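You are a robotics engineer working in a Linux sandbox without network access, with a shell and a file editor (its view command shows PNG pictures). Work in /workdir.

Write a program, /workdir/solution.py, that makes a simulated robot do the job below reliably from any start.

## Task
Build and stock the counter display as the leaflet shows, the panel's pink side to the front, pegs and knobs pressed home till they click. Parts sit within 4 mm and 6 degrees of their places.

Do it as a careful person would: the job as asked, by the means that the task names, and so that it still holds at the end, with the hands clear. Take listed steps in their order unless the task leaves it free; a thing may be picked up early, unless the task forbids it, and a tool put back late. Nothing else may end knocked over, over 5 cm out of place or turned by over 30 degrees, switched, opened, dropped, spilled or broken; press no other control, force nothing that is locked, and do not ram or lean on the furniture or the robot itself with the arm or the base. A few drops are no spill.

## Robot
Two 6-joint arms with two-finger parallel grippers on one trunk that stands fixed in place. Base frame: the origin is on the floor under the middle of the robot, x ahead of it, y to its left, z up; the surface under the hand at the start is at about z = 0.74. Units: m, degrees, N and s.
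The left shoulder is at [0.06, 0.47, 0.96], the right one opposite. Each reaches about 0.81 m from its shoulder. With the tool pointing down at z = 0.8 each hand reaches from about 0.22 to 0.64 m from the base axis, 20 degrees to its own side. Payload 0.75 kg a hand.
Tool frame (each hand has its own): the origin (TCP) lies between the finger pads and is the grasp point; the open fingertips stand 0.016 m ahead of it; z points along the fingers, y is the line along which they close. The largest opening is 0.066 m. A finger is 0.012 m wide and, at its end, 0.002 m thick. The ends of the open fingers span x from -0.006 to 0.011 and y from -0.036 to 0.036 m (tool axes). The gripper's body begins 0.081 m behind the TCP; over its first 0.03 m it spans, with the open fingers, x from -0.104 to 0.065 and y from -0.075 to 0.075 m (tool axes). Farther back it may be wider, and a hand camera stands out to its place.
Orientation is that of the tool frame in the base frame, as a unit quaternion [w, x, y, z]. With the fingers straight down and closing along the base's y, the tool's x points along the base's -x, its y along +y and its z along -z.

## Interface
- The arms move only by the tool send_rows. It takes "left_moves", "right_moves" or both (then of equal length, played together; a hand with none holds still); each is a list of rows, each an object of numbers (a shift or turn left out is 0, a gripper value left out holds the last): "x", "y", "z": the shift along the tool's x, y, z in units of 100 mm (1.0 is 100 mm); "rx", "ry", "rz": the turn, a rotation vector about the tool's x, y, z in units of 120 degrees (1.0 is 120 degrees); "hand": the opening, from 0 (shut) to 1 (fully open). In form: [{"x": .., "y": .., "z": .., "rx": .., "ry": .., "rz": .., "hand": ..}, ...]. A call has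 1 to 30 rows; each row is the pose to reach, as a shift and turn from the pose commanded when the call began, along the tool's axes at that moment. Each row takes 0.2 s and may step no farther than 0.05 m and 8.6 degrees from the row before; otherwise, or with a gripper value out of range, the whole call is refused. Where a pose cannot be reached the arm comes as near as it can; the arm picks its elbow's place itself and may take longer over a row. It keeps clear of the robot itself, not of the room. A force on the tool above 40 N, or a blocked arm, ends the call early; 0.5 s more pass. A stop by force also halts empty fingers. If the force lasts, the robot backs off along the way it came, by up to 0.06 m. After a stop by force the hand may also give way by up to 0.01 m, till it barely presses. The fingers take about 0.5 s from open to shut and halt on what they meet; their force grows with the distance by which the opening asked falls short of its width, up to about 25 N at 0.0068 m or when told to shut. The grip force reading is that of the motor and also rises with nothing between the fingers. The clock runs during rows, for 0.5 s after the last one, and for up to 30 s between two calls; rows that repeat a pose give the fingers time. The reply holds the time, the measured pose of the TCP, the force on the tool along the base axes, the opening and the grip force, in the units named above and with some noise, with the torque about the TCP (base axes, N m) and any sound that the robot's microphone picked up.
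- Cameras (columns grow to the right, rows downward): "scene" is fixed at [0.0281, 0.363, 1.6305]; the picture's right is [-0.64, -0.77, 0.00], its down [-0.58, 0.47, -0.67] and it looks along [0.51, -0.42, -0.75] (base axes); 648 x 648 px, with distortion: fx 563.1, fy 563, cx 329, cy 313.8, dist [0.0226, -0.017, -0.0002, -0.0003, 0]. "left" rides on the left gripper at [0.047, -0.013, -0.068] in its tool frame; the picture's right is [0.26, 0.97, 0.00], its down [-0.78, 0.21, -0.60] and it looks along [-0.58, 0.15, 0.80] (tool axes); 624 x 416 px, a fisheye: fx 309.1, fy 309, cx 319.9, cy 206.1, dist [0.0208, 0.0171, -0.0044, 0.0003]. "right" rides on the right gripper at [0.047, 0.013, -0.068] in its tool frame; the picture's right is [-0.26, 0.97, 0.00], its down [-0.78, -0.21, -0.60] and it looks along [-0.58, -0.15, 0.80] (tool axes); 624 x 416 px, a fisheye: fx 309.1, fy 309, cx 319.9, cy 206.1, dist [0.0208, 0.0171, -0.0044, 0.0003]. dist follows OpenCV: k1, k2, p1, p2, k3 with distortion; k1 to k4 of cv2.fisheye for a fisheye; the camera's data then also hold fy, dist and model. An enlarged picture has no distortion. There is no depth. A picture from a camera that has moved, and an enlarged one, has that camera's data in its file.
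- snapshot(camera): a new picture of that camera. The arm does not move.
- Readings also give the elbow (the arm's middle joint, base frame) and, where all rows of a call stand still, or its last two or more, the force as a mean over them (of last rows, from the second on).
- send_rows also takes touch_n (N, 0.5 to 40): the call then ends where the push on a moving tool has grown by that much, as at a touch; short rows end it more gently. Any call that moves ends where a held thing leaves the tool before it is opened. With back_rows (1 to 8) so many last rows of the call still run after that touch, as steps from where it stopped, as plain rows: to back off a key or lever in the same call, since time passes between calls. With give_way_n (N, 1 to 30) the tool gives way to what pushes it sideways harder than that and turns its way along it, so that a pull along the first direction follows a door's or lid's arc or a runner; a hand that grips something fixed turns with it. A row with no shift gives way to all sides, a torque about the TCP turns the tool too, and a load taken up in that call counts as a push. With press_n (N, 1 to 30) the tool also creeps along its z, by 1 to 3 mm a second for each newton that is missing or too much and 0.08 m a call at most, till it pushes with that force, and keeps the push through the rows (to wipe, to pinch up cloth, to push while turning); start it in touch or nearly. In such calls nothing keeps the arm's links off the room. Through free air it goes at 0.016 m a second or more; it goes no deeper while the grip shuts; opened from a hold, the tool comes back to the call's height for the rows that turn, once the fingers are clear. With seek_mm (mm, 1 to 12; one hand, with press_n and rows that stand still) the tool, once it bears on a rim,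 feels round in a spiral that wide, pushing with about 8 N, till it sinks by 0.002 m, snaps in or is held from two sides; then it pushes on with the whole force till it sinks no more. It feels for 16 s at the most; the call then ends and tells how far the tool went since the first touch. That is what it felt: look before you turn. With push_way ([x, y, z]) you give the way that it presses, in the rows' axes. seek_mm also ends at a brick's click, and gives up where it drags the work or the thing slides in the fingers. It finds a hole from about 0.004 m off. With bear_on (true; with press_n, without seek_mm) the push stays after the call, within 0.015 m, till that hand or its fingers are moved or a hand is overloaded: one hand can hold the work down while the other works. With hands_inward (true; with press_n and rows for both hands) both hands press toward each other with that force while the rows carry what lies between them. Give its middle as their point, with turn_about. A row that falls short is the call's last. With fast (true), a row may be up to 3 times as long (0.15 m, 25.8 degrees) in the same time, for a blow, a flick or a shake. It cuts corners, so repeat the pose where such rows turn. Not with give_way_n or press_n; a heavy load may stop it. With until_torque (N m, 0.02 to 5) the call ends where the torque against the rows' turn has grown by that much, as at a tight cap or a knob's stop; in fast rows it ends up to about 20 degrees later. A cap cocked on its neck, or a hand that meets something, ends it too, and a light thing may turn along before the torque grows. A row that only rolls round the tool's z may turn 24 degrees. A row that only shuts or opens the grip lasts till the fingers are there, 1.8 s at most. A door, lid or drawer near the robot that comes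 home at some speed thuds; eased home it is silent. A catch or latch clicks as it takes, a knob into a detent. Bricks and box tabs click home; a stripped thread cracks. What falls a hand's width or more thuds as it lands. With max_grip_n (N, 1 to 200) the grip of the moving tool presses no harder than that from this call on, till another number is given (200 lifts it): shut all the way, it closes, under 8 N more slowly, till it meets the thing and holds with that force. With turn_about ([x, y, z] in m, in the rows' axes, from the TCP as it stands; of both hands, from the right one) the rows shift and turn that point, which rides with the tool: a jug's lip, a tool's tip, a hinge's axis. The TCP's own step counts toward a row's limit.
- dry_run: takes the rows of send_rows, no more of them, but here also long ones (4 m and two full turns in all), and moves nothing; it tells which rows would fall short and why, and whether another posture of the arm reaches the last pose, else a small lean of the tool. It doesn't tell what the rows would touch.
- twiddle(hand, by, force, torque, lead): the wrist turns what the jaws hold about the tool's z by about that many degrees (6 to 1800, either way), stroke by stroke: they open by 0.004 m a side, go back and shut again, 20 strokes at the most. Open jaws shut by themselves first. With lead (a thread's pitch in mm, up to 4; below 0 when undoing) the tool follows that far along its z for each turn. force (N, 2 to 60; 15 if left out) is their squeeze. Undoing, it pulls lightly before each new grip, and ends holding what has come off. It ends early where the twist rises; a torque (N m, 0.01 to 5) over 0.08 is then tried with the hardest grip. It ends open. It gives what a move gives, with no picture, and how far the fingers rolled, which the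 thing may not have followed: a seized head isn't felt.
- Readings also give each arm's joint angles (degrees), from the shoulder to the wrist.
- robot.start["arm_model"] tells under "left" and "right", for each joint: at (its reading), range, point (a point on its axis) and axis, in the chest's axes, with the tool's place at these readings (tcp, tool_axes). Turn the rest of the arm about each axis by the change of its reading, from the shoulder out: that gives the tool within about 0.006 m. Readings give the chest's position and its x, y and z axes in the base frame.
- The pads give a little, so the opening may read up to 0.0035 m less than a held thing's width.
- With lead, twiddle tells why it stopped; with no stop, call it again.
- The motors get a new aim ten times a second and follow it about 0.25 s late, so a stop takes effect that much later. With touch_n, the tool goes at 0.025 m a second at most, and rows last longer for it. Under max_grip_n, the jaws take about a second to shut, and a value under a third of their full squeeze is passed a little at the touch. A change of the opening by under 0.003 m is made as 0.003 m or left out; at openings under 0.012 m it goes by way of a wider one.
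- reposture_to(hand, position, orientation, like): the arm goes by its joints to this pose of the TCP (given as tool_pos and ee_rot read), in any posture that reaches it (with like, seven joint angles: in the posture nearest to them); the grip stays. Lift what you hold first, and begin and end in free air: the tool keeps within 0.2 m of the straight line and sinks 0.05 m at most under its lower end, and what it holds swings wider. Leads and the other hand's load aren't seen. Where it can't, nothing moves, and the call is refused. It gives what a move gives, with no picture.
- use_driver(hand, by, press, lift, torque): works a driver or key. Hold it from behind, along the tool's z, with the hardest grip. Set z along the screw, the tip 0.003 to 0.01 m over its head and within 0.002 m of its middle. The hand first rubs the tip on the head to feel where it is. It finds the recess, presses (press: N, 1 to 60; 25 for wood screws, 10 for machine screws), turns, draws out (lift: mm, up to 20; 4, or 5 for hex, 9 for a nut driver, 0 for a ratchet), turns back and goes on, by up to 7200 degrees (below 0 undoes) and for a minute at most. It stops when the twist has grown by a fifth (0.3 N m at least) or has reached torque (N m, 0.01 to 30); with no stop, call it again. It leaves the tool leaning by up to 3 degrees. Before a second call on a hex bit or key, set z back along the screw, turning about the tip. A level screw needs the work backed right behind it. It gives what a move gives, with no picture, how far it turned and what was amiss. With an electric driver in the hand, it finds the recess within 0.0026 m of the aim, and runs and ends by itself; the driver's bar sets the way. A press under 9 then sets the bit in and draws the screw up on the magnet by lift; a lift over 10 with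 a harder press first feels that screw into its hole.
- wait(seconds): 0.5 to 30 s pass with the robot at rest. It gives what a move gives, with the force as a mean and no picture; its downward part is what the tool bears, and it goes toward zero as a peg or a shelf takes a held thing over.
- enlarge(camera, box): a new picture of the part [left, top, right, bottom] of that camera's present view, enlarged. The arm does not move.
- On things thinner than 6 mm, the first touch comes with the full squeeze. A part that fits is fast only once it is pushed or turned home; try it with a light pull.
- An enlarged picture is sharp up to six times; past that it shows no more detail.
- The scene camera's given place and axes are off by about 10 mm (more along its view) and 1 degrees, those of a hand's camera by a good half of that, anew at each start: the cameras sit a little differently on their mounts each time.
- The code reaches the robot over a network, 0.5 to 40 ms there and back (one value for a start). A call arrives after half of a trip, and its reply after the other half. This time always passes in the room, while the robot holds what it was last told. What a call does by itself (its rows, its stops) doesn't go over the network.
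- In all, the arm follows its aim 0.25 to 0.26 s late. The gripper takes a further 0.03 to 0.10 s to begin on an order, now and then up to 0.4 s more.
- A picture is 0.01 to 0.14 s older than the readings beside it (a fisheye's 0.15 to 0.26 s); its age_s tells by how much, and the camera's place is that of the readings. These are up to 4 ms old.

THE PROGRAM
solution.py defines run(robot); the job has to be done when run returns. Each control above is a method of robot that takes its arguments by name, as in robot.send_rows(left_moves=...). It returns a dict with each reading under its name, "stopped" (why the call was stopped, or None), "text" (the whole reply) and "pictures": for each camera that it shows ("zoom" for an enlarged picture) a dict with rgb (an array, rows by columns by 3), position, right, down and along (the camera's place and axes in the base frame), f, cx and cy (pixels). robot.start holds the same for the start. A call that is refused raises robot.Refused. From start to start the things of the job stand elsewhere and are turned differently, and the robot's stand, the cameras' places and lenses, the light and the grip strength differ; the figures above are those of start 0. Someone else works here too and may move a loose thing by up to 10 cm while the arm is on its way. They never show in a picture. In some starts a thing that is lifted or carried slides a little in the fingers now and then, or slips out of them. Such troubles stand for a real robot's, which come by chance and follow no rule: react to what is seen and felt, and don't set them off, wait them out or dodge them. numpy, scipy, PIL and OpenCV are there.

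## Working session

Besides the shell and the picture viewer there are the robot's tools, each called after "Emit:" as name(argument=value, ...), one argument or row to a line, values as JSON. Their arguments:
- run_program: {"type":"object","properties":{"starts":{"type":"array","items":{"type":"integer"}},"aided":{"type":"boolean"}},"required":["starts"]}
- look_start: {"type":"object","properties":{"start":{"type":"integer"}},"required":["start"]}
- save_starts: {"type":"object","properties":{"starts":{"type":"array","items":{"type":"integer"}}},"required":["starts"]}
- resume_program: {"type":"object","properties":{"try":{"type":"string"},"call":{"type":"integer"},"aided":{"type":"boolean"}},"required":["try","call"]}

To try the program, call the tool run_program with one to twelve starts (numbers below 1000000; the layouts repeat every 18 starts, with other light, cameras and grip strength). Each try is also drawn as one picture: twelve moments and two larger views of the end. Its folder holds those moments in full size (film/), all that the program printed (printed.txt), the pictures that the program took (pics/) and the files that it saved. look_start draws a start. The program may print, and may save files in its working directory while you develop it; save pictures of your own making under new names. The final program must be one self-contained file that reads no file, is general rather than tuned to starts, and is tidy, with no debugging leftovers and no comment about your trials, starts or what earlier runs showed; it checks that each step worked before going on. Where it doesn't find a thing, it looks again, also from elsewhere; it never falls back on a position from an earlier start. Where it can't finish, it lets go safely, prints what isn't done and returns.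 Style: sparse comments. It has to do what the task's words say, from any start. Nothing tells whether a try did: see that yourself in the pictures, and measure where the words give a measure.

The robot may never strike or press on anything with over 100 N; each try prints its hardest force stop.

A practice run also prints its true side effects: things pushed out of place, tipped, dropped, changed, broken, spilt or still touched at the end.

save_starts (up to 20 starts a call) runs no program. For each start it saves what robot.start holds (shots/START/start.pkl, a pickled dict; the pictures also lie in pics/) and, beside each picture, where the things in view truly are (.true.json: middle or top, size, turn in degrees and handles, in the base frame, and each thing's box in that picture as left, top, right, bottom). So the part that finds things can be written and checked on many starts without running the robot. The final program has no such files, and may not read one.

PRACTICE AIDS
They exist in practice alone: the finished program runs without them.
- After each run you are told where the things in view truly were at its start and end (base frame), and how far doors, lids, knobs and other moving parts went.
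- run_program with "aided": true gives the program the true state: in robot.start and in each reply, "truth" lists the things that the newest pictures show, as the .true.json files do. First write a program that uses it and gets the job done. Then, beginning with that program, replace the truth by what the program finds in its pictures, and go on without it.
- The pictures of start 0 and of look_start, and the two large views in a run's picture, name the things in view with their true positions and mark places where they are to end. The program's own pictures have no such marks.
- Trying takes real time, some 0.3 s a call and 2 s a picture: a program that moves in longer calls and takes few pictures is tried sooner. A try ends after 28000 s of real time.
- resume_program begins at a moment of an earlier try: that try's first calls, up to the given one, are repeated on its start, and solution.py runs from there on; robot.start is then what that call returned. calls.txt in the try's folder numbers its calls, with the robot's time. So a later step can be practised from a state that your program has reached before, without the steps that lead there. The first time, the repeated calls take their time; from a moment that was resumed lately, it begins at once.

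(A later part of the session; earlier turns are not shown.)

```bash
cd /workdir && cat runs/029_start3/log.txt | cut -c1-220 | head -150; ls runs/029_start3 runs/029_start3/ov | head -80; wc -l src/*.py
```

```text
STEP post1 t=207.9
GRASP post left [0.9 0.0 -110.0] z [-0.87 0.00 -0.50] x [-0.50 0.00 0.87] 0.75
#122 reposture_to {'hand': 'left'} [0.3446, 0.0211, 0.8157] F[1.6, -1.5, -3.5] w0.0437 g0.1
#123 send_rows {'left_moves': 29} [0.4963, 0.2034, 0.8701] F[-1.0, 1.8, 0.3] w0.0376 g0.1
#124 snapshot {'camera': 'left'} 
   see 0124_000_l post 0.76 194 [-0.0 1.9 0.1][0.7 0.0 -1.2]
#125 send_rows {'left_moves': 6} [0.5156, 0.2017, 0.8588] F[-8.1, 6.0, 4.3] w0.0376 g0.0
#126 snapshot {'camera': 'left'} 
   see 0126_001_l post 0.89 226 [-0.3 0.6 0.0][0.0 0.0 -2.6]
#127 send_rows {'left_moves': 7} [0.535, 0.2032, 0.848] F[-8.8, 6.4, 5.1] w0.0376 g0.1
#128 send_rows {'left_moves': 1} [0.5358, 0.2034, 0.8479] F[-9.93, 6.75, 4.85] w0.0213 g32.9
#129 send_rows {'left_moves': 10} [0.5357, 0.2027, 0.8961] F[0.5, 0.6, -7.2] w0.0213 g33.2
#130 send_rows {'left_moves': 29} [0.4271, 0.0243, 0.9341] F[-10.1, 11.5, 0.0] w0.0213 g32.9
#131 send_rows {'left_moves': 24} [0.4268, -0.1318, 0.9059] F[-2.8, 7.6, -1.2] w0.0228 g33.0
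#132 send_rows {'right_moves': 20} [0.4265, -0.2269, 0.8416] F[3.0, 0.7, -2.8] w0.026 g0.0
#133 snapshot {'camera': 'right'} 
   see 0133_002_r base 0.89 294 [0.8 1.3 -0.4][-0.1 0.2 -0.4]
   see 0133_002_r post 0.46 44 [1.1 6.2 0.5][-3.4 1.0 0.6]
   see 0133_002_r post 0.50 50 [-11.1 9.7 -19.3][-6.5 -6.6 0.8]
#134 send_rows {'right_moves': 15} [0.3911, -0.2264, 0.8704] F[-1.7, -0.7, -4.4] w0.026 g0.1
#135 snapshot {'camera': 'right'} 
   see 0135_003_r base 0.77 216 [1.2 -1.7 -1.3][-0.0 0.1 -0.0]
   see 0135_003_r post 0.81 218 [-18.9 11.9 -2.0][-6.0 -8.8 -2.5]
  > presented post aside [28.8 21.3 -0.0] gaps [28.7] sd [1.16 1.38 1.42] tilt [-8.8 -8.7 -1.6]
#136 send_rows {'left_moves': 9} [0.4286, -0.1292, 0.8936] F[1.7, 2.7, 6.1] w0.0243 g33.3
#137 send_rows {'left_moves': 9} [0.4298, -0.1274, 0.887] F[6.1, 1.4, 5.5] w0.0244 g32.9
#138 enlarge {'camera': 'right', 'box': [236, 73, 344, 181]} 
   see 0138_004_r base 0.62 60 [0.0 0.1 0.2][0.1 -0.0 0.0]
   see 0138_004_r post 0.59 45 [-0.7 -0.4 1.0][-0.8 -1.1 0.0]
#139 enlarge {'camera': 'left', 'box': [229, 217, 353, 341]} 
   see 0139_005_l base 0.53 30 [-1.7 0.0 0.0][-0.0 0.1 0.2]
   see 0139_005_l post 0.38 66 [0.3 -0.2 -0.1][-0.0 0.1 -0.1]
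  > seen post aside [24.1 10.2 0.0] gaps [12.6] sd [0.76 0.92 1.18] tilt [-3.2 -0.8 1.4]
#140 send_rows {'left_moves': 9} [0.4292, -0.1275, 0.8828] F[6.9, 1.6, 7.0] w0.025 g33.3
  > eased post aside [22.6 9.3 0.0] gaps [8.7] sd [0.77 0.93 1.22] tilt [-2.0 0.3 1.4]
#141 send_rows {'left_moves': 9} [0.429, -0.1276, 0.8826] F[7.9, 1.2, 7.9] w0.025 g33.1
  > eased post aside [21.9 8.4 0.0] gaps [8.7] sd [0.78 0.93 1.23] tilt [-1.7 0.8 1.3]
#142 send_rows {'left_moves': 9} [0.4285, -0.1288, 0.8827] F[2.0, 8.5, 6.5] w0.025 g32.3
  > eased post aside [21.7 7.5 0.0] gaps [8.7] sd [0.79 0.93 1.23] tilt [-1.9 0.6 1.0]
#143 send_rows {'left_moves': 9} [0.4253, -0.1304, 0.8816] F[8.3, -0.1, 6.6] w0.026 g33.0
  > eased post aside [17.8 5.8 0.0] gaps [7.6] sd [0.80 0.93 1.24] tilt [-1.6 0.7 0.7]
#144 send_rows {'left_moves': 16} [0.425, -0.1321, 0.881] F[0.9, 8.2, 12.3] w0.026 g33.3
  > pecked post aside [17.6 3.3 0.0] gaps [7.1] sd [0.81 0.94 1.25] tilt [-1.5 1.1 1.4]
#145 enlarge {'camera': 'right', 'box': [234, 75, 338, 179]} 
   see 0145_006_r base 0.69 56 [0.1 0.2 0.1][0.0 -0.0 0.0]
   see 0145_006_r post 0.15 15 [-1.5 -0.2 1.4][-0.2 -1.3 -0.0]
  > seen post aside [17.6 3.3 0.0] gaps [7.0] sd [0.98 1.68 1.43] tilt [-1.5 1.1 1.4]
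#146 send_rows {'left_moves': 7} [0.4185, -0.1323, 0.8855] F[17.5, -14.4, -7.5] w0.0255 g32.5
#147 send_rows {'left_moves': 6} [0.4185, -0.1336, 0.8819] F[-1.1, 10.5, 8.4] w0.0253 g33.3
#148 enlarge {'camera': 'right', 'box': [235, 75, 339, 179]} 
   see 0148_007_r base 0.02 1 [0.1 -0.0 -0.1][-0.0 -0.0 -0.0]
   see 0148_007_r post 0.15 18 [-1.4 0.2 0.0][-0.0 -0.9 -0.1]
#149 enlarge {'camera': 'left', 'box': [204, 225, 324, 345]} 
   see 0149_008_l base 0.04 1 [0.8 -0.0 0.2][0.0 -0.1 -0.0]
   see 0149_008_l post 0.42 71 [2.1 0.4 -0.1][-0.6 0.9 -0.4]
  > seen post aside [9.9 2.8 0.0] gaps [7.7] sd [1.05 1.79 1.44] tilt [-1.9 0.1 0.1]
#150 send_rows {'left_moves': 5} [0.4189, -0.1339, 0.8816] F[8.1, -2.1, 8.1] w0.0253 g32.9
  > eased post aside [10.9 2.8 0.0] gaps [7.3] sd [1.04 1.79 1.45] tilt [-1.5 0.4 0.3]
#151 send_rows {'left_moves': 5} [0.4184, -0.1333, 0.8812] F[2.3, 5.1, 9.2] w0.0256 g32.9
  > eased post aside [9.8 3.0 0.0] gaps [6.9] sd [1.04 1.79 1.46] tilt [-1.1 0.6 0.4]
#152 send_rows {'left_moves': 5} [0.4186, -0.1347, 0.8812] F[2.6, 5.7, 9.3] w0.0256 g32.9
  > eased post aside [10.0 1.7 0.0] gaps [6.9] sd [1.04 1.80 1.46] tilt [-1.0 0.5 0.7]
#153 send_rows {'left_moves': 5} [0.4171, -0.1352, 0.881] F[7.0, -1.9, 8.3] w0.026 g32.9
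  > eased post aside [8.8 1.2 0.0] gaps [6.7] sd [1.05 1.80 1.46] tilt [-1.3 0.6 0.3]
#154 send_rows {'left_moves': 12} [0.4177, -0.1359, 0.8803] F[7.3, -0.2, 13.2] w0.0264 g33.3
  > pecked post aside [6.7 -1.0 0.0] gaps [6.2] sd [1.04 1.80 1.48] tilt [0.4 1.3 1.0]
#155 enlarge {'camera': 'right', 'box': [233, 76, 337, 180]} 
   see 0155_009_r base 0.00 0 [0.0 -0.0 -0.0][-0.0 -0.0 -0.0]
   see 0155_009_r post 0.12 15 [-0.5 0.1 -0.8][0.2 -0.6 0.0]
  > seen post aside [6.7 -1.0 0.0] gaps [6.2] sd [1.19 2.28 1.64] tilt [0.4 1.3 1.0]
#156 send_rows {'left_moves': 6} [0.4114, -0.1347, 0.8837] F[17.5, -14.3, -8.6] w0.026 g32.6
#157 send_rows {'left_moves': 3} [0.4119, -0.1371, 0.8812] F[-2.8, 10.4, 9.8] w0.026 g32.8
#158 enlarge {'camera': 'right', 'box': [233, 76, 337, 180]} 
   see 0158_010_r base 0.03 2 [-0.0 0.0 0.0][0.0 0.0 -0.0]
   see 0158_010_r post 0.15 18 [-2.9 0.1 1.8][-0.7 -1.9 0.3]
#159 enlarge {'camera': 'left', 'box': [186, 227, 306, 347]} 
   see 0159_011_l base 0.06 0 [0.0 -0.2 0.0][-0.0 -0.0 -0.0]
   see 0159_011_l post 0.42 77 [0.2 1.0 -0.4][-0.8 0.2 -1.2]
  > seen post aside [0.9 -1.1 0.0] gaps [7.0] sd [1.24 2.36 1.65] tilt [-0.5 0.2 0.1]
#160 send_rows {'left_moves': 3} [0.4132, -0.1372, 0.881] F[1.6, 3.2, 9.1] w0.0258 g33.1
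  > eased post aside [2.4 -0.8 0.0] gaps [6.6] sd [1.24 2.36 1.65] tilt [0.0 0.5 0.1]
#161 send_rows {'left_moves': 4} [0.4136, -0.1373, 0.8806] F[11.6, -6.5, 9.6] w0.0253 g33.3
  > eased post aside [4.4 -1.4 0.0] gaps [6.3] sd [1.25 2.36 1.65] tilt [-0.8 0.8 -0.0]
#162 send_rows {'left_moves': 3} [0.4129, -0.1362, 0.8815] F[16.8, -12.6, -6.6] w0.0253 g33.5
  > eased post aside [4.3 1.1 0.0] gaps [6.9] sd [1.26 2.37 1.65] tilt [-1.3 -0.0 -0.0]
#163 send_rows {'left_moves': 4} [0.413, -0.1374, 0.8806] F[-1.4, 9.0, 10.7] w0.0256 g33.5
  > eased post aside [3.3 -0.9 0.0] gaps [6.2] sd [1.25 2.37 1.66] tilt [-0.6 0.5 0.1]
#164 send_rows {'left_moves': 11} [0.4133, -0.1392, 0.88] F[1.3, 6.8, 14.2] w0.0255 g32.3
  > pecked post aside [4.1 -4.4 0.0] gaps [5.9] sd [1.26 2.36 1.67] tilt [-0.8 1.4 -0.0]
#165 enlarge {'camera': 'right', 'box': [233, 76, 337, 180]} 
   see 0165_012_r base 0.01 1 [0.0 -0.0 -0.0][-0.0 0.0 -0.0]
   see 0165_012_r post 0.28 34 [-6.2 1.3 0.7][-1.1 -4.3 1.1]
  > seen post aside [4.1 -4.4 0.0] gaps [5.9] sd [1.39 2.75 1.81] tilt [-0.8 1.4 -0.0]
#166 send_rows {'left_moves': 6} [0.4112, -0.1362, 0.8828] F[14.2, -10.3, -8.6] w0.0253 g33.0
#167 send_rows {'left_moves': 3} [0.4123, -0.1369, 0.8809] F[-6.1, 11.3, 10.5] w0.0252 g33.5
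#168 enlarge {'camera': 'right', 'box': [233, 76, 337, 180]} 
   see 0168_013_r base 0.00 0 [0.0 0.0 -0.0][-0.0 0.0 -0.0]
   see 0168_013_r post 0.55 64 [-2.2 2.4 2.3][-2.1 -2.9 -1.3]
#169 enlarge {'camera': 'left', 'box': [185, 223, 310, 348]} 
   see 0169_014_l base out of sight
   see 0169_014_l post 0.45 69 [0.6 0.1 -0.3][-0.3 0.2 0.1]
  > seen post aside [5.3 7.0 -0.0] gaps [9.3] sd [0.68 0.91 1.25] tilt [-2.3 -2.7 -1.1]
#170 send_rows {'left_moves': 4} [0.4133, -0.1394, 0.879] F[5.1, 1.1, 10.0] w0.0255 g32.6
  > eased post aside [5.9 0.0 0.0] gaps [7.9] sd [0.73 0.92 1.33] tilt [-0.8 0.7 0.2]
#171 send_rows {'left_moves': 4} [0.4128, -0.1395, 0.8789] F[6.8, 2.5, 11.1] w0.0256 g33.1
  > eased post aside [5.3 -0.0 0.0] gaps [7.8] sd [0.73 0.92 1.33] tilt [-0.8 0.6 0.1]
#172 send_rows {'left_moves': 4} [0.4118, -0.1398, 0.8786] F[3.9, 7.4, 11.8] w0.026 g32.9
  > eased post aside [3.4 -0.0 0.0] gaps [7.4] sd [0.73 0.93 1.33] tilt [-0.3 0.4 0.1]
#173 send_rows {'left_moves': 4} [0.4119, -0.14, 0.8786] F[10.5, -2.6, 11.5] w0.026 g32.8
  > eased post aside [3.4 -0.4 0.0] gaps [7.4] sd [0.73 0.93 1.34] tilt [-0.2 0.5 0.2]
#174 send_rows {'left_moves': 11} [0.4118, -0.1422, 0.8779] F[4.0, 4.7, 14.7] w0.026 g33.5
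  > pecked post aside [4.3 -4.4 0.0] gaps [7.0] sd [0.76 0.93 1.35] tilt [-0.7 1.6 0.2]
#175 enlarge {'camera': 'right', 'box': [233, 76, 337, 180]} 
   see 0175_015_r base 0.01 0 [0.0 0.0 -0.0][-0.0 0.0 -0.0]
   see 0175_015_r post 0.19 25 [-0.4 -0.5 0.1][0.3 -0.8 -0.0]
  > seen post aside [4.3 -4.4 0.0] gaps [7.0] sd [0.94 1.66 1.52] tilt [-0.7 1.6 0.2]
#176 send_rows {'left_moves': 6} [0.408, -0.1396, 0.8804] F[16.9, -13.9, -8.3] w0.0256 g32.9
#177 send_rows {'left_moves': 3} [0.4092, -0.1403, 0.8786] F[-4.9, 10.8, 11.0] w0.0255 g33.2
#178 enlarge {'camera': 'right', 'box': [233, 76, 337, 180]} 
   see 0178_016_r base 0.00 0 [0.0 0.0 0.0][0.0 0.0 0.0]
   see 0178_016_r post 0.19 24 [-0.8 0.5 2.4][-0.4 -1.1 0.2]
#179 enlarge {'camera': 'left', 'box': [170, 235, 294, 359]} 
   see 0179_017_l base 0.10 1 [0.0 -0.1 0.0][-0.0 -0.0 -0.0]
   see 0179_017_l post 0.42 59 [1.0 -0.2 -1.5][-0.3 -0.7 -0.3]
  > seen post aside [-1.0 -2.0 0.0] gaps [7.5] sd [1.00 1.78 1.54] tilt [-0.1 0.5 -0.2]
#180 send_rows {'left_moves': 3} [0.4106, -0.1407, 0.8783] F[-3.4, 10.6, 12.4] w0.0253 g33.4
  > eased post aside [0.9 -1.3 0.0] gaps [7.0] sd [0.99 1.78 1.55] tilt [0.4 0.6 0.4]
#181 send_rows {'left_moves': 4} [0.4107, -0.1414, 0.8782] F[-2.2, 10.9, 12.5] w0.025 g32.4
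  > eased post aside [2.0 -1.7 0.0] gaps [6.8] sd [1.00 1.78 1.54] tilt [-0.1 0.4 0.3]
#182 send_rows {'left_moves': 3} [0.4101, -0.1415, 0.8779] F[14.8, -10.9, 10.4] w0.025 g32.8
  > eased post aside [2.0 -2.6 0.0] gaps [6.7] sd [1.01 1.78 1.55] tilt [-0.4 0.9 0.2]
#183 send_rows {'left_moves': 4} [0.4095, -0.1414, 0.878] F[9.9, -1.8, 11.6] w0.0252 g33.3
  > eased post aside [1.2 -2.3 0.0] gaps [6.8] sd [1.01 1.79 1.55] tilt [-0.4 0.8 0.0]
#184 send_rows {'left_moves': 11} [0.4098, -0.1431, 0.8775] F[-1.3, 11.1, 17.1] w0.0249 g33.0
  > pecked post aside [3.0 -4.1 0.0] gaps [6.3] sd [1.02 1.79 1.55] tilt [-1.3 0.9 -0.2]
#185 enlarge {'camera': 'right', 'box': [232, 76, 336, 180]} 
   see 0185_018_r base 0.00 0 [-0.0 -0.0 0.0][0.0 0.0 0.0]
   see 0185_018_r post 0.27 35 [-4.0 -0.5 0.4][0.3 -3.6 -1.0]
  > seen post aside [3.0 -4.1 0.0] gaps [6.3] sd [1.16 2.26 1.70] tilt [-1.3 0.9 -0.2]
#186 send_rows {'left_moves': 6} [0.4078, -0.139, 0.8791] F[12.1, -12.2, -6.9] w0.0248 g33.1
#187 send_rows {'left_moves': 3} [0.4098, -0.1408, 0.8779] F[-4.5, 9.8, 11.6] w0.0248 g33.2
#188 enlarge {'camera': 'right', 'box': [232, 76, 336, 180]} 
   see 0188_019_r base 0.01 0 [-0.0 0.0 0.0][0.0 -0.0 0.0]
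   see 0188_019_r post 0.50 66 [-8.0 -2.1 -1.5][0.9 -4.9 -1.9]
#189 enlarge {'camera': 'left', 'box': [171, 236, 293, 358]} 
   see 0189_020_l base out of sight
   see 0189_020_l post 0.45 70 [0.3 1.3 -0.6][-0.7 -0.2 0.3]
  > seen post aside [-1.7 8.1 -0.0] gaps [5.5] sd [0.46 0.54 0.81] tilt [0.5 -4.6 -1.4]
#190 send_rows {'left_moves': 3} [0.4103, -0.1407, 0.8752] F[10.7, -3.8, 10.5] w0.0244 g32.9
  > eased post aside [2.0 1.0 0.0] gaps [3.6] sd [0.60 0.63 0.91] tilt [0.3 0.3 0.1]
runs/029_start3:
calls.txt
film
film.png
log.txt
ov
pics
printed.txt
solution.py

runs/029_start3/ov:
0124_000_l.jpg
0126_001_l.jpg
0133_002_r.jpg
0135_003_r.jpg
0138_004_r.jpg
0139_005_l.jpg
0145_006_r.jpg
0148_007_r.jpg
0149_008_l.jpg
0155_009_r.jpg
0158_010_r.jpg
0159_011_l.jpg
0165_012_r.jpg
0168_013_r.jpg
0169_014_l.jpg
0175_015_r.jpg
0178_016_r.jpg
0179_017_l.jpg
0185_018_r.jpg
0188_019_r.jpg
0189_020_l.jpg
0195_021_r.jpg
0198_022_r.jpg
0199_023_l.jpg
0203_024_r.jpg
0206_025_r.jpg
0207_026_l.jpg
0213_027_r.jpg
   274 src/01_math.py
   114 src/02_parts.py
   216 src/03_vision.py
    91 src/04_belief.py
   157 src/05_arm.py
   243 src/06_motion.py
   201 src/07_looking.py
   203 src/08_finding.py
   145 src/09_handling.py
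   198 src/10_base.py
   169 src/11_mating.py
   100 src/12_build.py
  2111 total
```

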